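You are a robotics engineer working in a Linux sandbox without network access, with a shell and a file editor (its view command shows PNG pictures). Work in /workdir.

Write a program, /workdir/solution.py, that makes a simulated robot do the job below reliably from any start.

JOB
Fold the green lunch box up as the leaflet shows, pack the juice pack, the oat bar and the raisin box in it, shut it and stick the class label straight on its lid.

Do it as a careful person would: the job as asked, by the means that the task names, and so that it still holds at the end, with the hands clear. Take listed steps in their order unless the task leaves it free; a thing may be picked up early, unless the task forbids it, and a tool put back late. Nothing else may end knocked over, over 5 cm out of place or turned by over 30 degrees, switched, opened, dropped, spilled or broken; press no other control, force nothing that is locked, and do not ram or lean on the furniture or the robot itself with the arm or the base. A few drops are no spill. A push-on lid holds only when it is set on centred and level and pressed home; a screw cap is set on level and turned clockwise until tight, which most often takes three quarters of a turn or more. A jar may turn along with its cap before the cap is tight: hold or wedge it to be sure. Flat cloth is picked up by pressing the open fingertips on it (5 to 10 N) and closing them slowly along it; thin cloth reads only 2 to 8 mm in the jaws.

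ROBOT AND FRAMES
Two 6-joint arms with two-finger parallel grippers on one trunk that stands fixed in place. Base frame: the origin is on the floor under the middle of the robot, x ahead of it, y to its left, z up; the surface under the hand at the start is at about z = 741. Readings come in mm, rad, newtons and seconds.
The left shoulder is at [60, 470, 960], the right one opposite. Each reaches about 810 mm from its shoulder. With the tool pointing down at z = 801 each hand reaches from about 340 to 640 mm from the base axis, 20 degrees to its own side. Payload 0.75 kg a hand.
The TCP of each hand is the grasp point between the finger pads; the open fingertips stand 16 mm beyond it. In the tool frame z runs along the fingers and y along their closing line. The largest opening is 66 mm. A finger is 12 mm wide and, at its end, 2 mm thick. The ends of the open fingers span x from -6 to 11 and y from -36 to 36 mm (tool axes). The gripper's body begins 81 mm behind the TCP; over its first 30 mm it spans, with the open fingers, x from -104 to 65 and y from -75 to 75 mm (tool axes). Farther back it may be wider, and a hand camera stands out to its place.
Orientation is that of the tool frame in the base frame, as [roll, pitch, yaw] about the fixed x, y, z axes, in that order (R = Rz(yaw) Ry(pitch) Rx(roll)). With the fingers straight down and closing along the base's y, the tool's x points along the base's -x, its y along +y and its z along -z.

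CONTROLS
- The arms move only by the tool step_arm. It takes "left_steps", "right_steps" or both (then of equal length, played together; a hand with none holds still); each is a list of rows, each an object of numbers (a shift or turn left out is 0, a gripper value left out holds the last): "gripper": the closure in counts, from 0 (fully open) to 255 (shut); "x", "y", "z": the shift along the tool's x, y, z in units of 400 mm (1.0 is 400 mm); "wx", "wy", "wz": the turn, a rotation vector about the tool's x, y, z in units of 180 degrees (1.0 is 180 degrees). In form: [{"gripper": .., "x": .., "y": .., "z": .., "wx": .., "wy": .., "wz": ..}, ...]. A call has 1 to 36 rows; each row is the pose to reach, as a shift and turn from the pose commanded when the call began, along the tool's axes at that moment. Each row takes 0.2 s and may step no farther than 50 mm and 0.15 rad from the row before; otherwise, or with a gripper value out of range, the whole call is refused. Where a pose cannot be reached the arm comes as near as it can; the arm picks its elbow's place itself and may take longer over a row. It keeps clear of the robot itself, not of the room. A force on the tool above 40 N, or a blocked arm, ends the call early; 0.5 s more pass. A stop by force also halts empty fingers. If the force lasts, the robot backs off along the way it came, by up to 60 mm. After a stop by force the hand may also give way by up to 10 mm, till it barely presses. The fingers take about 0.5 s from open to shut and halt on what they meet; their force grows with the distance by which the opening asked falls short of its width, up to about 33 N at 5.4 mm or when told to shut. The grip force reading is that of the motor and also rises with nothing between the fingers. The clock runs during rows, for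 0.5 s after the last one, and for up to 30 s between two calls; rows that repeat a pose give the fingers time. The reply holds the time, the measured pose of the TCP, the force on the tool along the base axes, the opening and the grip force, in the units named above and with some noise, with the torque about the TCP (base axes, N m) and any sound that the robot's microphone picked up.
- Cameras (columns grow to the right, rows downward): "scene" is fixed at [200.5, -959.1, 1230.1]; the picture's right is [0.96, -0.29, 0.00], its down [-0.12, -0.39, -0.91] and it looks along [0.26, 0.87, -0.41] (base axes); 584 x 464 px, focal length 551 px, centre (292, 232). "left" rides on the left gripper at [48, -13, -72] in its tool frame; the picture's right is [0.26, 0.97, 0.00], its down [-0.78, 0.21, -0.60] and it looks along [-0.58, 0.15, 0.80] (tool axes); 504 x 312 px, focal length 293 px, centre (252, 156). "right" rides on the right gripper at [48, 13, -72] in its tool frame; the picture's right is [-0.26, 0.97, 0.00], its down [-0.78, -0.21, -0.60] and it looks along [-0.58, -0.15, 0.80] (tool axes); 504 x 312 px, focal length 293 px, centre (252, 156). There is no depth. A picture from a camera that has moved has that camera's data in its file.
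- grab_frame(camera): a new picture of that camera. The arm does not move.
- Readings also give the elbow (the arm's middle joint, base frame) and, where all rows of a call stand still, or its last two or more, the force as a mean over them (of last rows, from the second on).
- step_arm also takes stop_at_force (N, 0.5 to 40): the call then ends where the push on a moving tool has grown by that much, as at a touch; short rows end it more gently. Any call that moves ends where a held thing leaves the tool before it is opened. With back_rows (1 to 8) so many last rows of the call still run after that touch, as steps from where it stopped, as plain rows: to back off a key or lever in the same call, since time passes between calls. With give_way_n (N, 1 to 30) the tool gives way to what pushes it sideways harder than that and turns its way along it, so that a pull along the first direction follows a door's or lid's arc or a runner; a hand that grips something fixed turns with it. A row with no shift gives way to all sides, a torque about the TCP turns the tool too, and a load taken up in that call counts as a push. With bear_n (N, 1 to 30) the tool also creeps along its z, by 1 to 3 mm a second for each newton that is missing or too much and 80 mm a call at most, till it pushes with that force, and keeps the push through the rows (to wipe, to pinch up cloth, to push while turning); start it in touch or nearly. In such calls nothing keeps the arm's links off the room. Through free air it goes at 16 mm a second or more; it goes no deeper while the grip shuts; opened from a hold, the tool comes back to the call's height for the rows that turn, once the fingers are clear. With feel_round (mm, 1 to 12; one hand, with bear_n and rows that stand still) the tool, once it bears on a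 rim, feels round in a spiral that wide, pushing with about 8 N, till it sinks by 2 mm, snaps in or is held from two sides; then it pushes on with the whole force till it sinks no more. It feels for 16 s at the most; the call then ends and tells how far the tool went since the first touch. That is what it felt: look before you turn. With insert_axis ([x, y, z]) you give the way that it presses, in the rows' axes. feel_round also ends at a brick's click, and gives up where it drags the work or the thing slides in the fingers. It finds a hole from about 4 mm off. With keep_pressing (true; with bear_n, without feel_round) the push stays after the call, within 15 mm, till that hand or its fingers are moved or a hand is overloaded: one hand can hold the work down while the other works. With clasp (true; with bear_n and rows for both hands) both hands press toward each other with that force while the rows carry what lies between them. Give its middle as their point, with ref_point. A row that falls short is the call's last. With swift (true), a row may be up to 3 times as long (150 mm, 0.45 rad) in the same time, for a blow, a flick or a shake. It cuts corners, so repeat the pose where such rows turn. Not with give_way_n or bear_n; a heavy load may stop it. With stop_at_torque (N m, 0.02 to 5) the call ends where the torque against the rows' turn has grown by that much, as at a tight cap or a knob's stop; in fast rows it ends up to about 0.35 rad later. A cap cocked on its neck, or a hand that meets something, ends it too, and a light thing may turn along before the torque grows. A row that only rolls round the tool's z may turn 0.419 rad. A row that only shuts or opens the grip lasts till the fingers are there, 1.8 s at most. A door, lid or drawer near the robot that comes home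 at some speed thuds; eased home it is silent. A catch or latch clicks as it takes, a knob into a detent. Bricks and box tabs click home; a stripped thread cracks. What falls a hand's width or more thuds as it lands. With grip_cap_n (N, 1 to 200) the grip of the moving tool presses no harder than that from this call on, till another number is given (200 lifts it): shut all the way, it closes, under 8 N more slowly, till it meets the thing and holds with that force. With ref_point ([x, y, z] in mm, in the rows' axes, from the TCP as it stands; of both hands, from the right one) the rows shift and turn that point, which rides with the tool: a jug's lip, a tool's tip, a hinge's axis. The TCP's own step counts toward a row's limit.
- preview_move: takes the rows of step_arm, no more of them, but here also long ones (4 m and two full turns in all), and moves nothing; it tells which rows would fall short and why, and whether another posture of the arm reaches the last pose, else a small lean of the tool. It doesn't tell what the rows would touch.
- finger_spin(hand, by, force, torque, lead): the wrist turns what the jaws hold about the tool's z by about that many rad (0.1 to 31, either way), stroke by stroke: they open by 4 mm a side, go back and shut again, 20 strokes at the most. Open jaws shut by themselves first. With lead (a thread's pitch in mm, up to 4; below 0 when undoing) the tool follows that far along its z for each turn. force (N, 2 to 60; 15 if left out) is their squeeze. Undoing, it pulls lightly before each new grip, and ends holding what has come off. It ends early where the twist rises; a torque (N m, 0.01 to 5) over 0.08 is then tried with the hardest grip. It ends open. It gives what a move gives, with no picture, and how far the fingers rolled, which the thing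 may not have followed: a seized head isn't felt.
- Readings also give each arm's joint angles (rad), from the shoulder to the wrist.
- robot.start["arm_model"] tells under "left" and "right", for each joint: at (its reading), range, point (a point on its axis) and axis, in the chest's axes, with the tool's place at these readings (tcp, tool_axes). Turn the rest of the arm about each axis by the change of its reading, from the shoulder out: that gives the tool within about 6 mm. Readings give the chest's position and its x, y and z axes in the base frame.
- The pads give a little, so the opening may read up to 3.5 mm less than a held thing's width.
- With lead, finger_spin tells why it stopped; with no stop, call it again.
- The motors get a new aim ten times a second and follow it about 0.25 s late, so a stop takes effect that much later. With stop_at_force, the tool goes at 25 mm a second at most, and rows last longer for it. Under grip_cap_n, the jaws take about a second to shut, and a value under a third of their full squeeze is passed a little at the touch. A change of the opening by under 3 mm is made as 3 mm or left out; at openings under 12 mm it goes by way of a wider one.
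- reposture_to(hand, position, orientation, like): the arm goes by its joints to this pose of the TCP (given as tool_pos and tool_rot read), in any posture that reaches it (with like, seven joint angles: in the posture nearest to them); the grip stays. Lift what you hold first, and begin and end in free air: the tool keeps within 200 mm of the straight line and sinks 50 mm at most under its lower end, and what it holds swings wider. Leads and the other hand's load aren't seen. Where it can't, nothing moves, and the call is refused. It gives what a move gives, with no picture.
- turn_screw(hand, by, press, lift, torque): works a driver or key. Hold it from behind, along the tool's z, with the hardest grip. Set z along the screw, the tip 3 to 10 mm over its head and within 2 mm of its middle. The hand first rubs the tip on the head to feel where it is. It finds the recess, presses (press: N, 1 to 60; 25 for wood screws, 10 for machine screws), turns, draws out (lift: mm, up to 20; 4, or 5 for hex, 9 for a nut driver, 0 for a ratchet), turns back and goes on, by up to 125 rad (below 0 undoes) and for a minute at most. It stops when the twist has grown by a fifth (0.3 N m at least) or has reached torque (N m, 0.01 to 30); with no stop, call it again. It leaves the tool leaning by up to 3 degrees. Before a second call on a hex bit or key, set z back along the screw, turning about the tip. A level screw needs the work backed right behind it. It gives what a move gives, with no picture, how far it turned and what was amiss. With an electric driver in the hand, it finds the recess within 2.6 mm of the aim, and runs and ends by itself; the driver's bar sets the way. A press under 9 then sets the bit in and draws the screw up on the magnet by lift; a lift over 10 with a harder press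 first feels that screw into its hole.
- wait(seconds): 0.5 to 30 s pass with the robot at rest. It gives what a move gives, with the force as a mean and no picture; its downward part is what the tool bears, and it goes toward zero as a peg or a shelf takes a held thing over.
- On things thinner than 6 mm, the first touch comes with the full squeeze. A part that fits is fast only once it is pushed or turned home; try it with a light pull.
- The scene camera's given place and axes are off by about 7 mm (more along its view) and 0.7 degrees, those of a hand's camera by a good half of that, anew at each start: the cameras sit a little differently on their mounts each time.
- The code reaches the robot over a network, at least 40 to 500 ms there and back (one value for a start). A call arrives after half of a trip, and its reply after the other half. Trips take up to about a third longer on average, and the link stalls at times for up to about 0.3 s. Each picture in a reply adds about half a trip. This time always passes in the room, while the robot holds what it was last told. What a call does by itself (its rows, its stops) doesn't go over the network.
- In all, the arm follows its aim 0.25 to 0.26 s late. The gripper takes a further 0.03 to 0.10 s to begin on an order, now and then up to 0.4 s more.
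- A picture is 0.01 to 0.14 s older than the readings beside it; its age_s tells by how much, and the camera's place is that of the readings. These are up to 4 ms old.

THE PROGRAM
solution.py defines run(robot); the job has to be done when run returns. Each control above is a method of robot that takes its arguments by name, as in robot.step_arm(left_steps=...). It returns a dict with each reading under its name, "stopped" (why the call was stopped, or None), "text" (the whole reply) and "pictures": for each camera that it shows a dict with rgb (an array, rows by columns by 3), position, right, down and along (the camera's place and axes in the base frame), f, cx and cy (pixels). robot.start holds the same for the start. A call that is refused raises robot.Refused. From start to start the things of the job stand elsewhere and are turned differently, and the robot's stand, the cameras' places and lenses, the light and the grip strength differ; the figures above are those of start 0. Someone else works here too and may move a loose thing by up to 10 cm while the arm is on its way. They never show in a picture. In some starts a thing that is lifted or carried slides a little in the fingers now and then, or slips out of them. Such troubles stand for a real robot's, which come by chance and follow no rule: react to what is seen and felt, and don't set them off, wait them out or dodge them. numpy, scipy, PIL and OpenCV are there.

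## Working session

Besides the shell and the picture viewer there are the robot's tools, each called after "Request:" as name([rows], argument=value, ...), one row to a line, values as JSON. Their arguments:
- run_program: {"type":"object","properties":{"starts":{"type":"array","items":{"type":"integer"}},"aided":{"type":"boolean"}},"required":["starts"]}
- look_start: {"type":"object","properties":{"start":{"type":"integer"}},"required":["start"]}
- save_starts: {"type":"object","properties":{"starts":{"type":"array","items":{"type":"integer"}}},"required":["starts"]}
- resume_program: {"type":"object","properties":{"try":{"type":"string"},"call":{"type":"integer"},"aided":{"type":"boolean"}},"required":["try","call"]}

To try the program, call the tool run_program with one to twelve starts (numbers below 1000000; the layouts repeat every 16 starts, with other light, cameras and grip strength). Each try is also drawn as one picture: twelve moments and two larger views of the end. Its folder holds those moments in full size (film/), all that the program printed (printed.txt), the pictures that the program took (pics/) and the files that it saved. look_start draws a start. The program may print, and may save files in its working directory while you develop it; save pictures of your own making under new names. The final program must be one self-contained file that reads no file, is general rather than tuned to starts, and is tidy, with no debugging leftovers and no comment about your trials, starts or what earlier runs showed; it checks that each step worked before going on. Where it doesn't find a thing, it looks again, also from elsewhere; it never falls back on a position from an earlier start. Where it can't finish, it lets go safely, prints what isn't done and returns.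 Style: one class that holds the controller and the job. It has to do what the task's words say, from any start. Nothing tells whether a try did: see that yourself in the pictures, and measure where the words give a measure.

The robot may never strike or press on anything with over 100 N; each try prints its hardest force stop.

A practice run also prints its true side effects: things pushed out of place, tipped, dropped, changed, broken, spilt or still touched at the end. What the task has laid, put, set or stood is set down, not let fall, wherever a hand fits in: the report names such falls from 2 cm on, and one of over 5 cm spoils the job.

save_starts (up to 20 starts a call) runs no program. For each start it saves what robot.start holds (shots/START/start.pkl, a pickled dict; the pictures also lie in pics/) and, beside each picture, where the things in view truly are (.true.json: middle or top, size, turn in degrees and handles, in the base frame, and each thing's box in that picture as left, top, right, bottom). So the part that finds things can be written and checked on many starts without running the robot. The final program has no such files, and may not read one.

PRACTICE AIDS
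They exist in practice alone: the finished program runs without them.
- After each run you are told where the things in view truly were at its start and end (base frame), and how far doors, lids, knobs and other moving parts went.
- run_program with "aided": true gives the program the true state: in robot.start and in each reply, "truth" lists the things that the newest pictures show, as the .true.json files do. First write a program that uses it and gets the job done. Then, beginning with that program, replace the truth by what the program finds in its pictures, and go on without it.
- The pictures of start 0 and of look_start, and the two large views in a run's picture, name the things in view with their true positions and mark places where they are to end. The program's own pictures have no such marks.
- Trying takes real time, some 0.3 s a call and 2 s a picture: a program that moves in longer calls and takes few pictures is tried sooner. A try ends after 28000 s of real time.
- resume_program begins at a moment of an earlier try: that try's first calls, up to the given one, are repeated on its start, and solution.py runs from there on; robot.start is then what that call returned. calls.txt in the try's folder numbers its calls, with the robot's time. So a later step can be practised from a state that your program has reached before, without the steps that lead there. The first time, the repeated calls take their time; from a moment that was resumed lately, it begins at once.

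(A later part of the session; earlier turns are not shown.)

```bash
cd /workdir; cat dev/src/40_plan.py; cat dev/harness.py dev/build.py dev/o.sh dev/mock.py
```

```text
    # ---- Planning ----

    def obstacles(self, hand, without=(), other_posture=None):
        """Points on everything but the box and this arm."""
        other = HANDS[hand == 'left']
        other_arm = self.arm_bodies(other, self.posture(other) if other_posture is None else other_posture, OPEN)
        return self.cloud(self.room_bodies(without) + other_arm + [(self.pedestal, shift(SHOULDER[hand]))])

    def clearance(self, hand, q, opening, points):
        """How far the arm, with what it carries, keeps from the points, the table and itself."""
        bodies = self.arm_bodies(hand, q, opening)
        bodies += [(body, bodies[0][1] @ pose) for body, pose in self.load]
        lowest = min(apply(pose, body.corners)[:, 2].min() for body, pose in bodies)
        return min(lowest - self.state[TABLE], self.gap(bodies, points), self.gap(bodies[4:6], self.cloud(bodies[3:4])) + 5)

    def joint_rows(self, hand, start, goal):
        """Postures from start to goal, near enough to each other to be rows."""
        poses = [self.forward(hand, q) for q in np.linspace(start, goal, 9)]
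        need = max(max(norm(b[:3, 3] - a[:3, 3]) / 34, norm(turn_between(a, b)) / 6.2) for a, b in zip(poses, poses[1:]))
        return np.linspace(start, goal, int(max(8 * need, np.abs(goal - start).max() / 0.25)) + 2)[1:]

    def route(self, hand, goal, opening):
        """A clear way to a posture, through raised postures if need be."""
        start = self.aim[hand] + self.offsets(hand)
        points = np.vstack([self.obstacles(hand), self.cloud(self.box_bodies())])
        ends = [self.clearance(hand, q, opening, points) - 2 for q in (start, goal)]
        for attempt in range(60):
            vias = [q - min(0.15 * attempt, 0.6) * vec(0, 1, 0, 0, 0, 0) + (attempt > 4) * self.random.normal(0, 0.2, 6)
                    for q in (start, goal)]
            if attempt > 4:
                vias = [q + (via - q) * self.random.uniform(0.3, 1.3) for q, via in zip((start, goal), vias)]
            stops = [start] + [np.clip(via, JOINT_LOW, JOINT_HIGH) for via in vias if attempt] + [goal]
            qs = np.vstack([self.joint_rows(hand, a, b) for a, b in zip(stops, stops[1:])])
            if all(self.clearance(hand, qs[i], opening, points) > min(18, ends[0] + 3 * i, ends[1] + 3 * max(len(qs) - 2 - i, 0))
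                   for i in self.random.permutation(len(qs))):
                return qs
        raise Setback('there is no clear way for the arm')

    def travel(self, hand, goal, opening=None):
        """Takes a hand to a true posture and makes it the working hand."""
        if hand != self.hand:
            self.park(self.hand)
        opening = self.opening[hand] if opening is None else opening
        qs = self.route(hand, goal, opening) - self.offsets(hand)
        self.hand = hand
        self.drive(hand, qs, [opening] * len(qs))
        if hand in self.adrift or np.abs(self.read_joints(hand) - qs[-1]).max() > 0.2:
            self.reposture(hand, qs[-1])

    def park(self, hand):
        if np.abs(self.posture(hand) - PARKED).max() > 0.15:
            self.hand = hand
            self.travel(hand, PARKED, OPEN)

    def look(self, target, toward=Z, distance=210.0, insist=4.0, hand=None, roll=None):
        """A hand camera's picture of the target, from as near to the given side as is handy."""
        hand = hand or self.hand
        sides = [unit(toward)] + [vec(cos(a) * cos(e), sin(a) * cos(e), sin(e)) for e in (78, 60, 42) for a in range(0, 360, 30)]
        cameras = np.array([frame(target + distance * side, -side, vec(1, 0.1, 0.01)) @ turn(Z, spin)
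                            for side in sides for spin in range(0, 360, 30)])
        qs = self.inverse(hand, cameras @ inv(MOUNT[hand]), 1)
        cost = norm(qs - self.posture(hand), axis=1) + insist * norm(cameras[:, :3, 2] + unit(toward), axis=1)
        if roll is not None:
            cost += 2 * np.abs(qs[:, 5] - roll)
        points = np.vstack([self.obstacles(hand), self.cloud(self.box_bodies())])
        for i in np.argsort(cost):
            if self.joint_room(qs[i:i + 1]) > 0 and self.clearance(hand, qs[i], OPEN, points) > 22:
                self.travel(hand, qs[i], OPEN)
                return self.snap(hand)
        raise Setback('there is no place to look from')

    @staticmethod
    def at_tip(pose, opening, finger=0):
        """The waypoint that puts the tip of a finger (-1 or 1), or the point between the tips, at a pose."""
        return pose @ shift(-TIP - finger * opening / 2 * Y), opening

    def stroke_is_clear(self, hand, qs, openings, things, panels):
        """The whole hand keeps off the things; all but the fingers keeps off the table and these panels."""
        return all(self.gap(self.arm_bodies(hand, qs[i], openings[i]), things) > 7 and self.clearance(hand, qs[i], None, panels) > 0.5
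                   for i in self.random.permutation(len(qs)))

    def review(self, doubts=(), slide=6.0):
        """Looks what a stroke has done to the box, from more sides if the first look leaves it in doubt."""
        self.loosen(slide)
        views = [self.snap('scene'), self.snap(self.hand)]
        for attempt in range(4):
            if self.observe(views, doubts):
                return
            toward = apply(turn(Z, self.state[YAW] + 50 * (-1) ** attempt), vec(0, -0.5, 1))
            hand_view = self.look(apply(self.footing(), vec(0, 20, 30)), toward, 260)
            views = [self.snap('scene'), hand_view]
        raise Setback('the box cannot be made out')

    def course(self, legs):
        """The poses and openings of a whole stroke, in coarse steps."""
        waypoints = sum(legs.values(), [])
        return self.rows(waypoints[:1] + waypoints, swing=12)

    def placed(self, place):
        """The estimate with the box at another place (x, y, yaw)."""
        state = self.state.copy()
        state[PLACE] = place
        return state

    def choose(self, stroke, margin=0.0):
        """The stroke with a hand, a first posture and a variant that make it; None if there are none."""
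        panels = self.cloud(self.box_bodies(without=stroke.moving))
        options = []
        for rank, variant in enumerate(stroke.variants):
            poses, openings = self.course(stroke.plan(**variant))
            for hand, bend in itertools.product(self.workers, (1, -1)):
                qs = self.inverse(hand, poses, bend)
                room = self.joint_room(qs)
                if room > margin:
                    cost = 0.2 * rank / len(stroke.variants) - min(room, 0.25) + 0.01 * norm(qs[0] - self.posture(hand))
                    options.append((cost, hand, qs, openings, variant))
        for _, hand, qs, openings, variant in sorted(options, key=lambda option: option[0]):
            if self.stroke_is_clear(hand, qs, openings, self.obstacles(hand, stroke.touching, PARKED), panels):
                return (stroke, hand, qs[0], variant) if self.overlap(self.footing()[None], stroke.support)[0] > -10 else None
        return None

    def perform(self, *strokes, may_shift=True):
        """Makes the first of the strokes that is within reach, once the hand has seen that the box is still there."""
        for _ in range(10):
            choice = next(filter(None, map(self.choose, strokes)), None)
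            if choice is None:
                if not may_shift:
                    break
                self.make_way(strokes)
                continue
            stroke, hand, q, variant = choice
            planned, opening = stroke.plan(**variant)['enter'][0]
            self.travel(hand, q, opening)
            self.loosen(1.0, 0.5)
            if not self.observe([self.snap('scene'), self.snap(hand)], scales=(2.5, 1, 1)):
                self.review()
                continue
            legs = stroke.plan(**variant)
            if norm(legs['enter'][0][0][:3, 3] - planned[:3, 3]) < 15:
                self.tries[stroke.name] += 1
                return stroke.act(legs, **variant)
        raise Setback(f'the hand cannot get there to {strokes[0].name}')

    def overlap(self, poses, points):
        """For each pose of the points, how far they lie within the part of the table that is known."""
        moved = poses[:, :2] @ np.insert(points, 3, 1, axis=1).T
        return -(self.table[:, :2] @ moved + self.table[:, 2:]).max((1, 2))

    def room_map(self, without=()):
        """Gives a function that tells for many moves of some points roughly how far they keep from the things."""
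        corner, free = vec(-400, -800, self.state[TABLE] - 4), np.ones((180, 250, 40), bool)

        def cells(moves, points):
            moved = np.float32(moves[:, :3] / 8) @ np.float32(np.insert(points, 3, 1, axis=1).T)
            return tuple(np.clip(np.int32(moved[:, i] - corner[i] / 8), 0, size - 1) for i, size in enumerate(free.shape))

        stand = [(self.pedestal, shift(shoulder)) for shoulder in SHOULDER.values()]
        free[cells(np.eye(4)[None], self.cloud(self.room_bodies(without) + stand))] = False
        distance = 8 * distance_transform_edt(free)
        return lambda moves, points: distance[cells(moves, points)].min(1)

    def scope(self, stroke, moves, distance, only=None):
        """For each way to make a stroke (or only one leg): its joint room and first posture after each move of the box."""
        panels = self.cloud(self.box_bodies(without=stroke.moving))
        supported = self.overlap(moves @ self.footing(), stroke.support) > 0
        for variant, hand in itertools.product(stroke.variants, self.workers):
            poses, openings = self.course({name: leg for name, leg in stroke.plan(**variant).items() if only in (None, name)})
            bodies = [body for pose in poses for body in self.hand_bodies(hand, pose)]
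            clear = min(self.gap(bodies, panels, 2), self.cloud(bodies)[:, 2].min() - self.state[TABLE]) > 1
            bodies += [body for waypoint in zip(poses, openings) for body in self.finger_bodies(*waypoint)]
            swept = thinned(self.cloud(bodies), 22)
            for bend in (1, -1):
                first = self.inverse(hand, moves @ poses[0], bend)
                room = self.joint_room(first[:, None]) * supported * clear
                for some in poses[::5] + [np.array(poses)]:
                    room[room > 0] = self.joint_room(self.inverse(hand, moves[room > 0, None] @ some, bend))
                room[room > 0] *= distance(moves[room > 0], swept) > 18
                yield room, first

    def make_way(self, strokes):
        """Slides the box toward the nearest place where one of the strokes can be made, as far as one grip goes."""
        state, distance = self.state, self.room_map()
        cells = corners(range(29), range(29), range(36))
        places = state[PLACE] + (cells - (14, 14, 0)) * (20, 20, 10)
        moves = standing(places, state[TABLE]) @ inv(self.footing())
        leeway = np.minimum(distance(moves, thinned(self.cloud(self.box_bodies()), 18)),
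                            self.overlap(moves @ self.footing(), self.panels['floor'].body.corners) + 30)
        here = (cells == (14, 14, 0)).all(1)
        free = leeway >= min(leeway[here][0], 15)
        cells, places, moves, here, cramp = cells[free], places[free], moves[free], here[free], np.maximum(40 - leeway[free], 0)
        graph, layers = self.slide_graph(cells, moves, cramp, distance)
        count, (cost, previous) = len(cells), csgraph.dijkstra(graph, True, here.argmax(), True)
        rooms = np.array([np.max([room for room, _ in self.scope(stroke, moves, distance)], 0) for stroke in strokes]).clip(0, 0.25)
        cost = np.where((rooms.max(0) > 0.05) & ~here, cost[:count] + 5 * cramp - 1500 * rooms.sum(0), np.inf)
        for _ in range(25):
            path = [cost.argmin()]
            if np.isinf(cost[path[0]]):
                break
            self.state = self.placed(places[path[0]])
            possible = any(self.choose(stroke, 0.04) for stroke in strokes)
            self.state = state
            cost[np.abs(cells - cells[path[0]]).max(1) <= 1] = np.inf
            while previous[path[0]] >= 0:
                path.insert(0, previous[path[0]])
            held = np.array(list(itertools.takewhile(lambda node: node >= count, path[1:])))
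            slide = layers[held[0] // count](places[held % count])
            if possible and self.choose(slide):
                return self.perform(slide, may_shift=False)
        raise Setback(f'there is no room to {strokes[0].name}')

    def expect(self, angles, spread=40, slide=12):
        """Looks how near some creases have come to the angles that a stroke should have left them at."""
        self.state = self.bent(angles)
        self.review([([name], 0, angle + spread) for name, angle in angles.items()], slide)

    def slide_graph(self, cells, moves, cramp, distance):
        """The efforts of sliding the box between cells: one layer of nodes for the box let go, and one for each grip on it."""
        pairs = cKDTree(cells, boxsize=(99, 99, 36)).query_pairs(1.8, output_type='ndarray')
        a, b = np.vstack([pairs, pairs[:, ::-1]]).T
        effort = norm(wrap(cells[a] - cells[b], 36), axis=1) * (10 + cramp[a] + cramp[b])
        layers, links = [None], []
        for way in (self.sliding, self.dragging):
            stroke = way(self.state[PLACE][None])
            for (start, _), (room, posture) in zip(self.scope(stroke, moves, distance), self.scope(stroke, moves, distance, 'leave')):
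                taken, held, base = np.flatnonzero(start > 0.03), np.flatnonzero(room > 0.03), len(layers) * len(cells)
                follows = (np.minimum(room[a], room[b]) > 0.03) & (np.abs(posture[a] - posture[b]).max(1) < 0.5)
                follows &= (cells[a, 2] == cells[b, 2]) | (way == self.sliding)
                links += [np.c_[a + base, b + base, effort][follows], np.c_[taken, taken + base, 400 - 200 * start[taken]],
                          np.c_[held + base, held, np.ones(len(held))]]
                layers.append(way)
        *ends, efforts = np.vstack(links).T
        return csr_matrix((efforts, np.int32(ends)), [len(layers) * len(cells)] * 2), layers


import builtins,pickle,base64,zlib,time,traceback
np.set_printoptions(precision=1,suppress=True,linewidth=220)
MOCK=None
_out=open('out.txt','w')
def print(*a): builtins.print(*a,file=_out,flush=True)
TN={'front':'front wall','back':'back wall','lid':'lid','flap':'tuck flap'}
for _s in SIDES:
    TN.update({f'{_s} front ear':f'{_s} front ear',f'{_s} back ear':f'{_s} back ear',f'{_s} outer':f'{_s} outer wall',f'{_s} top':f'{_s} wall top',f'{_s} inner':f'{_s} inner wall',f'{_s} wing':f'{_s} lid wing'})
def abbr(n): return ''.join(w[0] for w in n.split()) if ' ' in n else n[:2]
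class Spy:
    def __init__(s,r): s.r=r; s.start=r.start; s.Refused=r.Refused; s.n=0; s.truth={}; s.new={}; s.note(r.start); s.log=[]
    def note(s,L):
        s.new={t['name'].replace('green lunch box ',''):t for t in L.get('truth') or []}; s.truth.update(s.new)
    def __getattr__(s,name):
        def call(**k):
            L=getattr(s.r,name)(**k); s.n+=1; s.note(L)
            if name!='grab_frame':
                extra=[l for l in L['text'].split('\n') if not l.startswith(('left_','right_','t:','chest','left joints','right joints','stops so far'))]
                if extra: print('  !',s.n,' '.join(extra).split(';')[0][:110])
            return L
        return call
KEEP=('aim','adrift','push','variant','command','friction','opening','hand','things','casts','state','covariance','load','workers','table','memory','clicks','done','tries')
class Dev(LunchBoxJob):
    verbose=0; cheat=False
    def __init__(s,robot):
        super().__init__(Spy(robot)); s.obs=[]; s.pics={}; s.ck={}
        if CKPT:
            d=pickle.loads(zlib.decompress(base64.b85decode(CKPT))); s.robot.n=d.pop('n'); s.robot.truth=d.pop('truth'); s.__dict__.update(d)
    def mark(s,name):
        s.ck[name]=pickle.dumps(dict({k:getattr(s,k) for k in KEEP if hasattr(s,k)},n=s.robot.n,truth=s.robot.truth)); print('== MARK',name,s.robot.n,'t',s.reply['t'],'cpu',round(time.process_time()))
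    def prepare(s,cam,pic):
        v=super().prepare(cam,pic); v.n=s.robot.n
        s.pics[v.n,cam]=dict(pic={k:x for k,x in pic.items() if k!='rgb'},reply={k:x for k,x in s.reply.items() if k not in('pictures','truth','text','arm_model')},truth=s.robot.new,state=s.state.copy())
        return v
    def brief(s,T=None):
        T=s.robot.new if T is None else T; b=T.get('green lunch box'); o=''
        if b: o='d%s %.1f t%s '%(apply(inv(s.footing()),vec(*b['centre'])-1.5*Z),wrap(b['yaw']-s.state[YAW]),b['tilt'])
        return o+' '.join('%s=%.0f'%(abbr(n),T[t]['now']) for n,t in TN.items() if t in T and abs(T[t]['now']-s.angle(n))>1.5)
    def observe(s,views,doubts=(),*a,**k):
        s.obs.append(dict(views=[(v.n,v.camera) for v in views],doubts=doubts,a=a,k=k,state=s.state.copy(),cov=s.covariance.copy(),things=pickle.dumps({n:(t.body.corners,t.pose) for n,t in s.things.items()}),casts={c:[np.median(x,0)] if x else [] for c,x in s.casts.items()},truth=dict(s.robot.truth)))
        old=s.state.copy(); ok=super().observe(views,doubts,*a,**k); T={}
        for v in views: T.update(s.pics[v.n,v.camera]['truth'])
        s.obs[-1].update(after=s.state.copy(),seen=T,ok=ok)
        print('obs%d'%(len(s.obs)-1),views[-1].n,''.join(v.camera[0] for v in views),'ok' if ok else 'FAIL','%d/%d'%s.quality[::-1],'mv %.0f %.0f'%(norm((s.state-old)[:2]),(s.state-old)[YAW]),' '.join('%s:%.0f'%(abbr(n) if n!='floor' else 'tip',s.angle(n)) for n,p in s.panels.items() if abs(s.state-old)[p.index]>2),'|',s.brief(T))
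        if s.cheat:
            for n,t in TN.items():
                if t in T and abs(T[t]['now']-s.angle(n))>3: s.state[s.panels[n].index]=T[t]['now']
        return ok
    def move(s,w,*a,**k):
        try: super().move(w,*a,**k)
        finally:
            if s.verbose:
                R=s.footing()[:3,:3]
                print('  mv',s.robot.n,'err',(apply(s.tool(),TIP)-apply(w[-1][0],TIP))@R,'F',(np.array(s.reply[s.hand+'_contact_force'])@R).round(),'w %.0f/%.1f %.0f'%(w[-1][1],s.width(),s.reply[s.hand+'_gripper_force']),'p%.0f'%s.push,*([np.int32(1000*(s.read_joints(s.hand)-s.aim[s.hand])),''.join('-0+'[int(round(f))+1] for f in s.friction[s.hand])] if s.verbose>1 else []))
    def perform(s,*strokes,**k):
        def spy(st):
            def act(legs,**v):
                d=s.state[:3]-SHOULDER[s.hand]
                print('DO',s.robot.n,'t%.0f'%s.reply['t'],st.name,st.plan.__qualname__.split('.')[1],s.hand[0],*[x if isinstance(x,str) else np.int32(x) for x in v.values()],'@%.0f %.0f %.0f'%(*s.state[:2],wrap(s.state[YAW])),'r%.0f/%.0f'%(norm(d[:2]),wrap(s.state[YAW]-bearing(d))))
                if MOCK: MOCK.doing=st.name
                return st.act(legs,**v)
            return st._replace(act=act)
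        return super().perform(*map(spy,strokes),**k)
    def why(s,st,hand='left',chart=True):
        make,variants,moving=st.plan,st.variants,st.moving
        R=np.arange(260,661,50); A=np.arange(-180,180,10); M=np.full((len(R),len(A)),-1.); PP=s.panel_poses()
        for v in variants:
            poses,_=s.course(make(**v)); B=[(b,p) for p in poses for b in [s.lens[hand]]+s.gripper]
            g={n:s.gap(B,apply(PP[n],s.panels[n].body.cloud)) for n in s.panels if n not in moving}; g['table']=min(apply(p,b.corners)[:,2].min() for b,p in B)-s.state[TABLE]
            bad={n:round(x) for n,x in g.items() if x<1}
            if bad: print(*v.values(),bad); continue
            mv=np.array([[s.footing(s.placed((60+r,SHOULDER[hand][1],a))) for a in A] for r in R])@inv(s.footing())
            for b in(1,-1): M=np.maximum(M,s.joint_room(s.inverse(hand,mv[:,:,None]@np.array(poses),b)))
        d=s.state[:3]-SHOULDER[hand]; print('    -180     -90      0        90   now r %.0f yaw %.0f'%(norm(d[:2]),wrap(s.state[YAW]-bearing(d))))
        for r,m in zip(R,M):
            if chart and m.max()>0: print(r,''.join('#' if x>.15 else '+' if x>0 else '.' for x in m))
    def check_things(s):
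        T=s.robot.truth; o=''
        for n,t in s.things.items():
            k={'feeder':'class label'}.get(n,n)
            if k in T: o+=' %s %s %.1f'%(n[:3],t.pose[:3,3]-T[k]['centre'],wrap(bearing(t.pose[:,0])-T[k]['yaw'],180))
        print('things',o)
    def angles(s,cam='scene'):
        s.snap(cam); T=s.robot.truth; print('   now',' '.join('%s=%.0f'%(abbr(n),T[t]['now']) for n,t in TN.items() if t in T and abs(T[t]['now'])>2))
def run(robot):
    j=Dev(robot)
    try: test(j)
    except Exception as e: print(*['%s:%d'%(f.name,f.lineno) for f in traceback.extract_tb(e.__traceback__)][1:],repr(e))
    finally:
        j.mark('end'); pickle.dump(dict(obs=j.obs,pics=j.pics,ck=j.ck),open('log.pkl','wb'))
# usage: build.py [try mark] < test.py
import sys,glob,pickle,base64,zlib
src=''.join(open(f).read() for f in sorted(glob.glob('/workdir/dev/src/*.py')))
ck=''
if len(sys.argv)>2:
    d=glob.glob(f'/workdir/runs/{sys.argv[1]}*')[0]; b=pickle.load(open(d+'/log.pkl','rb'))['ck'][sys.argv[2]]
    ck=base64.b85encode(zlib.compress(b)).decode(); print('resume',d.split('/')[-1],pickle.loads(b)['n'])
t=sys.stdin.read(); open('/workdir/dev/last_test.py','w').write(t)
s=src+'\nCKPT=%r\n'%ck+open('/workdir/dev/harness.py').read()+t
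compile(s,'s','exec'); open('/workdir/solution.py','w').write(s)
#!/bin/bash
# o.sh [pattern-to-drop] : out.txt of the latest run(s)
n=$(ls /workdir/runs | sort | tail -1 | cut -d_ -f1)
for d in /workdir/runs/${n}_*; do echo "# $(basename $d)"; grep -Ev "${1:-^obs.* ok }" $d/out.txt | cut -c1-${W:-200} | head -${N:-70}; done
# mock.py start... : runs solution.py's test on a kinematic stand-in (no physics, predictions are believed)
import sys,os,pickle,glob,json,time
D='/tmp/mock'+sys.argv[1]; os.makedirs(D,exist_ok=True); os.chdir(D)
def one(i):
    G={}; exec(compile(open('/workdir/solution.py').read(),'/workdir/solution.py','exec'),G); globals().update({k:v for k,v in G.items() if k not in('print','__builtins__')})
    J=G['LunchBoxJob']; T={}
    for f in glob.glob(f'/workdir/shots/{i}/pics/*.true.json'):
        for t in json.load(open(f))['things']: T[t['name']]=t
    class R:
        class Refused(Exception): pass
        def __init__(s):
            s.start=pickle.load(open(f'/workdir/shots/{i}/start.pkl','rb')); s.start['truth']=list(T.values()); s.L=dict(s.start,text='t:',truth=[]); j=J(s); s.cmd=j.command; s.q=j.aim; s.pics=0
        def put(s,h):
            P=s.cmd[h]; s.L=dict(s.L,**{h+'_tool_pos':list(P[:3,3]),h+'_tool_rot':list(Rotation.from_matrix(P[:3,:3]).as_euler('xyz')),h+'_joint angles':np.insert(s.q[h]*JOINT_SIGN[h],2,0)}); return s.L
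        def goto(s,h,P,near):
            s.cmd[h]=P; s.q[h]=min((J.inverse(h,[P],b)[0] for b in(1,-1)),key=lambda q:norm(q-near))
        def reposture_to(s,hand,position,orientation,like):
            P=shift(position);P[:3,:3]=Rotation.from_euler('xyz',orientation).as_matrix(); s.goto(hand,P,np.delete(like,2)*JOINT_SIGN[hand]); return s.put(hand)
        def step_arm(s,**k):
            for h in HANDS:
                B=s.cmd[h]
                for r in k.get(h+'_steps',[]):
                    P=B@shift(400*vec(r['x'],r['y'],r['z']))@turn(180*vec(r['wx'],r['wy'],r['wz']))
                    if max(norm(P[:3,3]-s.cmd[h][:3,3])/50,norm(turn_between(P,s.cmd[h]))/8.59)>1+2*k.get('swift',0): raise s.Refused('row too long')
                    s.goto(h,P,s.q[h]); s.L['t']=round(s.L['t']+.2,1); s.L['text']='heard: click' if s.doing.startswith('lock') else 't:'; s.L[h+'_gripper_width']=max(8 if s.doing.startswith('lock') else s.min_w,66*(1-r['gripper']/255))
                s.put(h)
            return s.L
        min_w=2.2; doing=''
        def wait(s,**k): return s.L
        def grab_frame(s,camera): s.pics+=1; return dict(pictures=s.start['pictures'])
    def observe(s,views,*a,**k):
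        s.quality=(1,1)
        if not s.tries and not G['CKPT']: b=T['green lunch box']; s.state[:3]=vec(*b['centre'])-1.5*Z; s.state[YAW]=b['yaw']; s.got=1
        return True
    TH=pickle.load(open(f'/workdir/shots/{i}/things.pkl','rb'))
    def P(t): return shift(vec(*t['centre']))@turn(Z,t['yaw'])
    TH.update({n:(corners(*np.outer(FOOD[n][0],(-.5,.5))),P(T[n])) for n in FOOD},feeder=(np.vstack([FEEDER,LABEL]),P(T['class label'])))
    def give(s,n):
        if not s.tries: s.things[n]=SimpleNamespace(body=solid(TH[n][0],14),pose=TH[n][1])
        elif n not in s.things: s.things[n]=s.had[n]
        s.had=dict(getattr(s,'had',{}),**s.things); return True
    J.find_leaflet=lambda s,v:give(s,'leaflet'); J.find_label=lambda s,*a:give(s,'feeder'); J.find_food=lambda s,v,n,*a:give(s,n)
    J.observe=observe; prep=J.prepare; cache={}
    J.prepare=lambda s,c,p: cache.get(c) or cache.setdefault(c,prep(s,c,p))
    r=R(); G['MOCK']=r
    if G['CKPT']:
        d=pickle.loads(zlib.decompress(base64.b85decode(G['CKPT']))); r.cmd=d['command']; r.q=d['aim']
        for h in HANDS: r.put(h)
        r.start=dict(r.L)
    t=time.time(); G['run'](r); o=open('out.txt').read().split('\n')
    print('START',i,'cpu',round(time.time()-t),'pics',r.pics); print('\n'.join(l for l in o if os.environ.get('V') or not l.startswith(('obs','  mv','  !'))))
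for i in sys.argv[1:]: one(int(i))
```

```bash
cd /workdir; cat dev/src/30_sight.py dev/src/50_survey.py
```

```text
    # ---- Seeing: one Kalman estimate of the box, the joint offsets and the cameras' mounts ----

    def snap(self, camera):
        return self.prepare(camera, self.robot.grab_frame(camera=camera)['pictures'][camera])

    def prepare(self, camera, picture):
        """A picture with its colours balanced, and what is needed to draw the scene into it."""
        rgb = cv2.GaussianBlur(np.float32(picture['rgb']), (0, 0), 0.7)
        grey = rgb[(rgb.min(2) > 50) & (rgb.max(2) < 245) & (rgb[..., 1] < 1.12 * rgb[..., 0]) & (rgb.min(2) > 0.6 * rgb.max(2))]
        if len(grey) > 10000:
            self.casts[camera].append(np.median(grey / grey[:, 1:2], axis=0))
        rgb /= np.median(self.casts[camera] or [np.ones(3)], axis=0)
        red, green, blue = np.moveaxis(rgb, 2, 0)
        excess = np.minimum(green - red, 3 * (green - blue))
        card = np.clip((excess / (green + 8) - 0.06) / 0.28, 0, 1)
        mount = frame(np.array(picture['position'], float), np.array(picture['along']), np.array(picture['down']))
        joints = {hand: self.read_joints(hand) for hand in HANDS}
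        if camera in HANDS:
            mount = inv(self.forward(camera, joints[camera])) @ mount
        return SimpleNamespace(
            camera=camera, rgb=rgb, excess=excess, card=card, mount=mount, joints=joints, jitter=np.zeros(6),
            vote=(2 * card - 1) * np.clip((rgb.max(2) - 30) / 25, 0, 1), focal=picture['f'],
            centre=vec(picture['cx'], picture['cy']) - 0.5, widths={hand: self.reply[hand + '_gripper_width'] for hand in HANDS})

    def eye(self, view, state=None):
        """The camera's true pose and focal length."""
        errors = (self.state if state is None else state)[BLOCK[view.camera]:][:13]
        mount = errors[6:12] + view.jitter
        pose = view.mount @ shift(mount[3:]) @ turn(mount[:3])
        if view.camera in HANDS:
            pose = self.forward(view.camera, view.joints[view.camera] + np.radians(errors[:6])) @ pose
        return pose, view.focal * (1 + errors[12] / 100)

    def project(self, view, points, state=None):
        pose, focal = self.eye(view, state)
        local = (points - pose[:3, 3]) @ pose[:3, :3]
        return view.centre + focal * local[..., :2] / np.maximum(local[..., 2:], 1.0)

    def on_level(self, view, pixels, height):
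        """The points at this height that the pixels show."""
        pose, focal = self.eye(view)
        rays = np.insert((pixels - view.centre) / focal, 2, 1, axis=-1) @ pose[:3, :3].T
        return pose[:3, 3] + rays * (height - pose[2, 3]) / np.minimum(rays[..., 2:], -1e-3)

    @staticmethod
    def sample(image, pixels):
        pixels = np.float32(pixels)
        return cv2.remap(image, pixels[..., 0], pixels[..., 1], cv2.INTER_LINEAR)

    @staticmethod
    def in_picture(view, pixels, border=4):
        return ((pixels > border) & (pixels < np.array(view.card.shape[::-1]) - 1 - border)).all(-1)

    def screened(self, view, points, state=None, without=()):
        """Which points the robot or the other things may hide in this view."""
        state = self.state if state is None else state
        eye = self.eye(view, state)[0][:3, 3]
        result = self.hidden(eye, points, self.room_bodies(without), 4)
        for hand in HANDS:
            q = view.joints[hand] + np.radians(state[BLOCK[hand]:][:6])
            bodies = self.arm_bodies(hand, q, view.widths[hand])
            if hand == view.camera:
                result |= self.hidden(eye, points, bodies[-2:], 2.5)
            else:
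                result |= self.hidden(eye, points, bodies + [(self.pedestal, shift(SHOULDER[hand]))], 8)
        return result

    def edges(self, view, state, names):
        """Points on those rims of the panels' green faces that stand out, with their pixels and normals in the picture."""
        eye = self.eye(view, state)[0][:3, 3]
        poses = self.panel_poses(state)
        parts = []
        for name in names:
            panel, pose = self.panels[name], poses[name]
            inside = apply(inv(pose), eye)[2] > CARD / 2
            used = panel.cut | (not inside and abs(state[panel.index]) > 45) & (panel.outward @ panel.out < -0.99)
            outward = panel.outward[used] @ pose[:3, :3].T
            moved_by = np.zeros((used.sum(), STATES))
            moved_by[:, list(range(CREASES.start)) + panel.chain] = 1
            near, far = (apply(pose, panel.rim[used] + face * CARD * Z) for face in (inside, not inside))
            parts.append((near, far, outward, np.cross(outward, pose[:3, 2]), moved_by))
        points, far, outward, along, moved_by = (np.vstack(part) for part in zip(*parts))
        pixels, behind, inner, ahead = self.project(view, np.array([points, far, points - 25 * outward, points + along]), state)
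        normals = unit(ahead - pixels)[:, ::-1] * (1, -1)
        depth = ((pixels - inner) * normals).sum(1)
        normals *= np.sign(depth)[:, None]
        distinct = self.sample(self.silhouette(view, state), (pixels + 3.5 * normals)[None])[0] == 0
        distinct |= ((behind - pixels) * normals).sum(1) > 1.2
        kept = np.flatnonzero(distinct & self.in_picture(view, pixels) & (np.abs(depth) > 3) & (norm(points - eye, axis=1) > 45))
        both = np.vstack([points[kept], points[kept] - outward[kept] * 75 / np.abs(depth[kept, None])])
        covered = self.hidden(eye, both + 0.5 * unit(eye - both), self.box_bodies(state)).reshape(2, -1).any(0)
        kept = kept[~covered & ~self.screened(view, points[kept], state)]
        weights = np.minimum(1, norm(ahead - pixels, axis=1))
        return points[kept], pixels[kept], normals[kept], weights[kept], moved_by[kept]

    def silhouette(self, view, state):
        mask = np.zeros(view.card.shape, np.uint8)
        for body, pose in self.box_bodies(state):
            pixels = np.clip(self.project(view, apply(pose, body.corners), state), -4000, 4000)
            cv2.fillConvexPoly(mask, cv2.convexHull(np.int32(np.round(4 * pixels))), 1, shift=2)
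        return mask

    def match(self, view, pixels, normals, scale):
        """How far along each normal the green ends, and how clearly."""
        steps = np.arange(-8, 9)
        lines = pixels[:, None] + scale * steps[:, None] * normals[:, None]
        card = self.sample(view.card, lines)
        drop = (card[:, :-3] + card[:, 1:-2] - card[:, 2:-1] - card[:, 3:]) / 2 * self.in_picture(view, lines[:, 3:], 0)
        places = steps[1:-2] + 0.5
        if scale > 1:
            drop *= self.sample(view.vote, lines)[:, 3:] < -0.5
        best = (drop / (1 + (places / 5) ** 2)).argmax(1)
        offsets = places[best]
        if scale == 1:
            fall = np.maximum(-np.diff(self.sample(view.excess, lines)), 1e-3) ** 2
            fall *= np.abs(steps[1:] - 0.5 - offsets[:, None]) <= 2
            offsets = (fall * (steps[1:] - 0.5)).sum(1) / fall.sum(1)
        return scale * offsets, drop[np.arange(len(best)), best]

    def twists(self, view, state):
        """For each entry of the estimate and of the view's jitter, the motion (turn, shift) that it stands for."""
        twists = np.zeros((STATES + 6, 6))

        def about(axis, point):
            return np.radians(np.r_[axis, np.cross(point, axis)])

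        twists[:3, 3:] = np.eye(3)
        twists[YAW] = about(Z, state[:3])
        for name, pose in self.panel_poses(state).items():
            panel, way = (self.panels['back'], -1) if name == 'floor' else (self.panels[name], 1)
            twists[self.panels[name].index] = about(way * pose[:3, :3] @ panel.axis, apply(pose, panel.pivot))
        first, pose = BLOCK[view.camera], self.eye(view, state)[0]
        if view.camera in HANDS:
            links = self.links(view.camera, view.joints[view.camera] + np.radians(state[first:first + 6]))
            twists[first:first + 6] = [about(link[:3, axis], link[:3, 3]) for link, axis in zip(links, JOINT_AXES)]
        twists[first + 6:first + 9] = [about(axis, pose[:3, 3]) for axis in pose[:3, :3].T]
        twists[first + 9:first + 12, 3:] = pose[:3, :3].T
        twists[STATES:] = twists[first + 6:first + 12]
        return twists

    def residuals(self, view, state, names, scale):
        """The misfit of the box's edges in pixels, their weights, and how the estimate moves them."""
        points, pixels, normals, weights, moved_by = self.edges(view, state, names)
        if not len(points):
            return np.zeros(0), np.zeros(0), np.zeros((0, STATES + 6))
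        offsets, clearness = self.match(view, pixels, normals, scale)
        weights = weights * (clearness > (0.5 if scale > 1 else 0.2))
        if scale > 1:
            weights *= self.sample(self.silhouette(view, state), (pixels + (8 + scale) * normals)[None])[0] == 0
        pose, focal = self.eye(view, state)
        slant = ((pixels - view.centre) * normals).sum(1)
        pull = np.c_[focal * normals, -slant] @ pose[:3, :3].T / ((points - pose[:3, 3]) @ pose[:3, 2])[:, None]
        moved_by[:, CREASES.stop:] = -1
        slopes = np.c_[np.cross(points, pull), pull] @ self.twists(view, state).T * np.c_[moved_by, -np.ones((len(points), 6))]
        slopes[:, BLOCK[view.camera] + 12] = slant / 100
        return offsets, weights, slopes

    def fit(self, views, state, scales, names):
        """Refines a guess against the views, from coarse to fine, held by what was known before."""
        size = STATES + 6 * len(views)
        known = np.diag(np.r_[np.zeros(STATES), np.tile([0.08] * 3 + [0.4] * 3, len(views)) ** -2.0])
        known[:STATES, :STATES] = inv(self.covariance)
        before, guess = (np.r_[values, np.zeros(size - STATES)] for values in (self.state, state))
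        for scale in scales:
            parts = []
            for i, view in enumerate(views):
                own = STATES + 6 * i + np.arange(6)
                view.jitter = guess[own]
                offsets, weights, slopes = self.residuals(view, guess[:STATES], names, scale)
                wide = np.zeros((len(offsets), size))
                wide[:, np.r_[:STATES, own]] = slopes
                parts.append((offsets, weights, wide))
            offsets, weights, slopes = (np.concatenate(part) for part in zip(*parts))
            step = np.zeros(size)
            for tolerance in (4, 2, 1, 1):
                trust = weights / (1 + ((offsets - slopes @ step) / (tolerance * scale)) ** 2) ** 2 / (1.5 * scale) ** 2
                information = known + slopes.T * trust @ slopes
                step = np.linalg.solve(information, slopes.T @ (trust * offsets) + known @ (before - guess))
            guess = guess + step
        return guess[:STATES], inv(information)[:STATES, :STATES]

    def agreement(self, view, state, names, tolerance=2.5):
        """The length of rim that should show, and how much of it does."""
        _, pixels, normals, weights, _ = self.edges(view, state, names)
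        if not len(pixels):
            return np.zeros(2)
        offsets, clearness = self.match(view, pixels, normals, 1)
        weights = weights * (self.sample(view.rgb, (pixels - 3 * normals)[None])[0].max(1) > 35)
        return vec(weights.sum(), weights @ (np.clip(clearness / 0.25, 0, 1) * np.exp(-0.5 * (offsets / tolerance) ** 2)))

    def likeness(self, views, state):
        """How well a guess explains the views, by area and by edges."""
        return sum((view.vote * self.silhouette(view, state)).sum() + self.agreement(view, state, self.panels) @ (-25, 60)
                   for view in views)

    def search(self, views, state, reach, yaws):
        """The place on the table, within reach of the guess, where the box covers most green."""
        state = state.copy()
        points = apply(inv(self.footing(state)), self.cloud(self.box_bodies(state)))
        points = points[self.random.choice(len(points), 300, replace=False)]
        for span, turns in ((reach, yaws), (reach / 8, np.arange(-8, 9, 2))):
            places = state[:3] + corners(*[np.linspace(-span, span, 25)] * 2, (0,))
            turns = state[YAW] + turns
            scores = np.array([sum(self.sample(view.vote, self.project(view, places[:, None] + apply(turn(Z, yaw), points))).sum(1)
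                                   for view in views) for yaw in turns])
            i, j = np.unravel_index(scores.argmax(), scores.shape)
            state[:3], state[YAW] = places[j], turns[i]
        return state

    def direction(self, *names):
        """The change of the estimate in which these creases move together."""
        return np.eye(STATES)[[self.panels[name].index for name in names]].sum(0)

    def loosen(self, slide=6.0, bend=2.0):
        """Allows for what a touch may have done to the box."""
        doubt = np.zeros(STATES)
        doubt[[BOX_X, BOX_Y, YAW]] = slide, slide, slide / 2
        doubt[TIPPED:CREASES.stop] = np.where(np.abs(self.state[TIPPED:CREASES.stop]) > 4, bend, bend / 2)
        self.covariance += np.diag(doubt ** 2)

    def observe(self, views, doubts=(), scales=(5, 2.5, 1, 1)):
        """Updates the estimate from the views. A doubt is (names of creases, lowest, highest angle) to scan over."""
        moving = {self.panels[name].index for names, _, _ in doubts for name in names}
        steady = [name for name, panel in self.panels.items() if not moving & set(panel.chain)]
        for names, _, _ in doubts:
            self.covariance += 20 ** 2 * np.outer(self.direction(*names), self.direction(*names))
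        for lost in (False, True):
            state = self.state
            if lost:
                self.loosen(slide=40)
                state = self.search(views, state, 130, np.arange(-40, 41, 8))
            if doubts:
                state = self.fit(views, state, scales[:-1], steady)[0]
            for names, low, high in list(doubts) * min(len(doubts), 2):
                change = self.direction(*names)
                guesses = [state + change * (angle - state[self.panels[names[0]].index]) for angle in spread(low, high, 3 / len(names))]
                state = max(guesses, key=lambda guess: self.likeness(views, guess))
            state, covariance = self.fit(views, state, scales, self.panels)
            expected, found = sum(self.agreement(view, state, self.panels) for view in views)
            self.quality = (expected, found)
            if found > max(0.6 * expected, 15):
                self.state, self.covariance = state, covariance
                return True
        return False

    # ---- Finding the things ----

    def wake(self):
        """Raises both hands; this also tells exactly what pose they are commanded to."""
        for hand in HANDS:
            self.reposture(hand, self.read_joints(hand) - vec(0, 0.15, 0, 0, 0, 0))

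    def find_blank(self):
        view = self.snap('scene')
        for blob in self.blobs(view, view.vote > 0, self.state[TABLE])[:3]:
            self.state[:3] = blob.place
            self.state = self.search([view], self.state, 200, np.arange(0, 360, 10))
            if self.observe([view]):
                return True
        return False

    def calibrate(self, hand):
        """Looks at the blank from many postures, which shows the arm's joint offsets."""
        home = bearing(SHOULDER[hand] - self.state[:3])
        for spot, side, rise, distance, roll in (((0, 50), 0, 65, 330, 0), ((-120, 0), 70, 45, 200, -1.2), ((-90, 140), 160, 65, 180, -2.6),
                                                 ((110, 110), 0, 80, 170, -2.6), ((130, -50), -90, 45, 180, 0), ((-110, -80), -70, 45, 170, 1.4),
                                                 ((120, 60), 90, 70, 170, 2.6), ((-120, 70), 0, 50, 170, 1.2)):
            toward = vec(cos(home + side) * cos(rise), sin(home + side) * cos(rise), sin(rise))
            with contextlib.suppress(Setback):
                view = self.look(apply(self.footing(), vec(*spot, 0)), toward, distance, hand=hand, roll=roll)
                self.observe([view], scales=(8, 5, 2.5, 1, 1))

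    def coverage(self, view, sums, points, poses):
        """For each pose of the points, the votes within their outline; sums holds the votes added up along each row."""
        pixels = np.float32(self.project(view, points @ poses[:, :3, :3].transpose(0, 2, 1) + poses[:, None, :3, 3]) + (0.5, 1))
        top, bottom = np.clip([pixels[..., 1].min(1), pixels[..., 1].max(1)], 0, len(sums) - 1)
        rows = np.linspace(top, bottom, 129)[1::2]
        (x0, y0), (x1, y1) = (pixels[:, ends].T[:, :, None] for ends in np.triu_indices(len(points), 1))
        share = (rows - y0) / np.where(y0 == y1, 1e-6, y1 - y0)
        columns, crossed = np.clip(x0 + share * (x1 - x0), 0, sums.shape[1] - 1), np.abs(share - 0.5) <= 0.5
        right = columns.max(0, where=crossed, initial=0)
        left = np.minimum(columns.min(0, where=crossed, initial=np.inf), right)
        return (self.sample(sums, np.dstack([right, rows])) - self.sample(sums, np.dstack([left, rows]))).mean(0) * (bottom - top)

    def locate(self, clues, guess, spans):
        """The level pose near a guess (x, y, yaw, z) that covers most votes, and their sum. A clue is (view, votes, points)."""
        clues = [(view, np.cumsum(np.pad(np.float32(votes), 1), axis=1), points) for view, votes, points in clues]
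        best = np.array([guess], float)
        for count, narrowing in [(1200, 1)] + [(200, 0.25 * 0.7 ** i) for i in range(12)]:
            trials = best[self.random.integers(len(best), size=count)] + narrowing * self.random.uniform(-1, 1, (count, 4)) * spans
            poses = standing(trials, trials[:, 3])
            scores = sum(self.coverage(*clue, poses) for clue in clues)
            best = trials[np.argsort(-scores)[:20]]
        return poses[scores.argmax()], scores.max()

    def blobs(self, view, mask, height):
        """The patches of a mask that lie near the robot if they are at this height: place, area and pixels, the largest first."""
        _, marks, sizes, middles = cv2.connectedComponentsWithStats(np.uint8(mask))
        found = []
        for i in 1 + np.flatnonzero(sizes[1:, 4] > 8):
            place, right, below = self.on_level(view, middles[i] + [(0, 0), (1, 0), (0, 1)], height)
            if min(norm(place - shoulder) for shoulder in SHOULDER.values()) < 900:
                found.append(SimpleNamespace(place=place, area=sizes[i, 4] * norm(np.cross(right - place, below - place)), mask=marks == i))
        return sorted(found, key=lambda blob: -blob.area)

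    def in_sight(self, view, height, without=()):
        """The pixels in which nothing known hides this level."""
        rows, columns = view.card.shape
        pixels = np.dstack(np.meshgrid(np.arange(1.5, columns, 4), np.arange(1.5, rows, 4)))
        points = self.on_level(view, pixels, height).reshape(-1, 3)
        covered = self.screened(view, points, without=without) | self.hidden(self.eye(view)[0][:3, 3], points, self.box_bodies(), 3)
        return cv2.resize(np.uint8(covered.reshape(pixels.shape[:2])), (columns, rows), interpolation=cv2.INTER_NEAREST) == 0

    @staticmethod
    def standing_out(image, size):
        """Votes for what is brighter than its surroundings."""
        level = np.log(image + 10)
        return np.clip((level - cv2.GaussianBlur(level, (0, 0), size)) / 0.15, -1, 1)

    def find_leaflet(self, view):
        """Seeks a large bright board with green pictures on it."""
        paper, seen = self.wiped(view.rgb.mean(2), 31), self.in_sight(view, self.state[TABLE], self.things)
        pictures = view.card * seen * (paper > np.percentile(paper, 70))
        if (pictures > 0.2).sum() < 100:
            return False
        level = np.median(paper[pictures > 0.2])
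        votes = self.standing_out(paper, 6) + 3 * pictures + np.clip(4 * (paper / level - 0.8), -1, 0) - 0.05
        clues = [(view, np.where(seen, votes, -0.2), LEAFLET)]
        pose, _ = max((self.locate(clues, (*(self.state[:2] + polar(350, a)), a, self.state[TABLE]), (130, 130, 45, 0))
                       for a in range(-120, 121, 30)), key=lambda fit: fit[1])
        self.things['leaflet'] = SimpleNamespace(body=solid(np.vstack([LEAFLET - 8 * X, LEAFLET * (1.2, 1, 0)]) * (1, 1.05, 1), 14), pose=pose)
        return True

    def find_food(self, view, name, near, reach):
        """Fits a piece of food to the picture, lying on the level of near and within reach of it."""
        size = FOOD[name][0]
        place, votes, count = self.food_clue(view, name, near + size[2] / 2 * Z, reach)
        body = corners(*np.outer(size, (-0.5, 0.5)))
        pose, score = self.locate([(view, votes, body)], (*place[:2], 0, place[2]), (35, 35, 90, 0))
        area = cv2.contourArea(cv2.convexHull(np.float32(self.project(view, apply(pose, body)))))
        self.quality = score / max(area, count)
        if score < 0.45 * max(area, count):
            return False
        self.things[name] = SimpleNamespace(body=solid(body), pose=pose)
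        return True

    def label_clues(self, view, place):
        size = max(5 * self.scale_at(view, place), 3)
        return [(view, self.standing_out(self.wiped(view.rgb[..., 1], size), 1.3 * size), LABEL), (view, view.vote, HEADER)]

    def find_label(self, view):
        """Seeks a small green patch beside a white one on something black."""
        height = self.state[TABLE] - FEEDER[0, 2]
        grey, fits = view.rgb.mean(2), []
        seen = cv2.erode(np.uint8(self.in_sight(view, self.state[TABLE], ['feeder'])), np.ones((5, 5))) > 0
        for blob in self.blobs(view, (view.card > 0.25) & (grey > 30) & seen, height):
            if 300 < blob.area < 5000:
                pose, score = self.locate(self.label_clues(view, blob.place), (*blob.place[:2], 0, height), (35, 35, 180, 0))
                white, black = (np.percentile(self.sample(grey, self.project(view, apply(pose, spots))[None]), 70)
                                for spots in (corners(range(-24, 25, 8), range(-32, 9, 8), (0,)), corners((-46, 46), range(0, 81, 10), (0,))))
                if black and white > max(2.2 * black, 50):
                    fits.append((white / black, pose))
        if fits:
            self.things['feeder'] = SimpleNamespace(body=solid(np.vstack([FEEDER, LABEL])), pose=max(fits, key=lambda fit: fit[0])[1])
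        return bool(fits)

    def spot(self, view, image, near, reach, size):
        """The place on the level of near, and within reach of it, where a patch of this size stands out most in the image."""
        steps = np.arange(-reach, reach, 4)
        places = near + corners(steps, steps, (0,))
        plan = self.sample(np.float32(image), self.project(view, places).reshape(len(steps), -1, 2))
        return places[(cv2.GaussianBlur(plan, (0, 0), size / 12) - 1.3 * cv2.GaussianBlur(plan, (0, 0), size / 3)).argmax()]

    def food_clue(self, view, name, near, reach):
        """The place where the colour of a piece of food shows best, the votes for it there, and how many are in favour."""
        size, hue = FOOD[name]
        tint, strength, brightness = np.moveaxis(cv2.cvtColor(np.float32(view.rgb), cv2.COLOR_RGB2HSV), 2, 0)
        seen = self.in_sight(view, near[2], self.things)
        colour = seen * strength * brightness / (brightness + 25) * np.exp(-(wrap(tint - hue) / 26) ** 4)
        place = self.spot(view, colour ** 2, near, reach, size[1])
        colour *= self.filled(view, self.project(view, place + corners((-75, 75), (-75, 75), (-20, 20))))
        patch = self.wiped(np.uint8(colour > max(0.5 * cv2.blur(colour, (3, 3)).max(), 0.2)), 40 * self.scale_at(view, place))
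        outlines = cv2.findContours(patch, cv2.RETR_EXTERNAL, cv2.CHAIN_APPROX_SIMPLE)[0]
        if outlines:
            least = 0.15 * max(map(cv2.contourArea, outlines))
            patch = self.filled(view, np.vstack([outline for outline in outlines if cv2.contourArea(outline) >= least]))
        return place, np.where(patch, 1, -0.6 * seen), patch.sum()

    @staticmethod
    def wiped(image, size):
        """The image with dark print up to this size wiped off it."""
        return cv2.morphologyEx(image, cv2.MORPH_CLOSE, cv2.getStructuringElement(cv2.MORPH_ELLIPSE, [int(size / 2) * 2 + 1] * 2))

    def scale_at(self, view, place):
        """Pixels to the millimetre."""
        pose, focal = self.eye(view)
        return focal / norm(place - pose[:3, 3])

    @staticmethod
    def filled(view, pixels):
        """The mask of the pixels' convex hull."""
        return cv2.fillConvexPoly(np.zeros(view.card.shape, np.uint8), cv2.convexHull(np.int32(np.clip(pixels, -4000, 4000))), 1)

    @staticmethod
    def nearest_hand(place):
        return min(HANDS, key=lambda hand: norm(place - SHOULDER[hand]))

    def find(self, view, name, near, reach):
        return self.find_food(view, name, near, reach) if name in FOOD else self.find_label(view)

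    def seek(self, name):
        """Looks for a thing with a hand camera: where the scene camera shows it, else all round the box."""
        self.things.pop(name, None)
        places = [self.state[:2] + polar(400, a) for a in (90, -90, 45, -45, 135, -135, 0)]
        if self.find(self.snap('scene'), name, self.state[:3], 650):
            places.insert(0, self.things.pop(name).pose[:2, 3])
        for place in places:
            place = np.r_[place, self.state[TABLE]]
            with contextlib.suppress(Setback):
                if self.find(self.look(place + 40 * Z, Z, 290, hand=self.nearest_hand(place)), name, place, 250):
                    return
        raise Setback(f'the {name} is not to be seen')

    def survey(self):
        """Finds all things, and takes the table to be the area that they span."""
        self.wake()
        self.find_blank()
        self.find_leaflet(self.snap('scene'))
        for hand in HANDS:
            self.park(hand)
        if not (self.find_blank() or self.find_blank()):
            raise Setback('the blank is not to be seen')
        self.find_leaflet(self.snap('scene'))
        self.seek('feeder')
        view = self.snap('scene')
        for name in FOOD:
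            self.find_food(view, name, self.state[:3], 650)
        self.workers = [hand for hand in HANDS if norm(self.state[:3] - SHOULDER[hand]) < 830]
        for hand in self.workers:
            self.calibrate(hand)
        self.find_leaflet(self.snap('scene'))
        for name in list(FOOD) + ['feeder']:
            self.seek(name)
        points = np.vstack([apply(pose, body.corners) for body, pose in self.room_bodies()[1:] + self.box_bodies()[:1]])
        self.table = ConvexHull(points[:, :2]).equations - (0, 0, 25)
```

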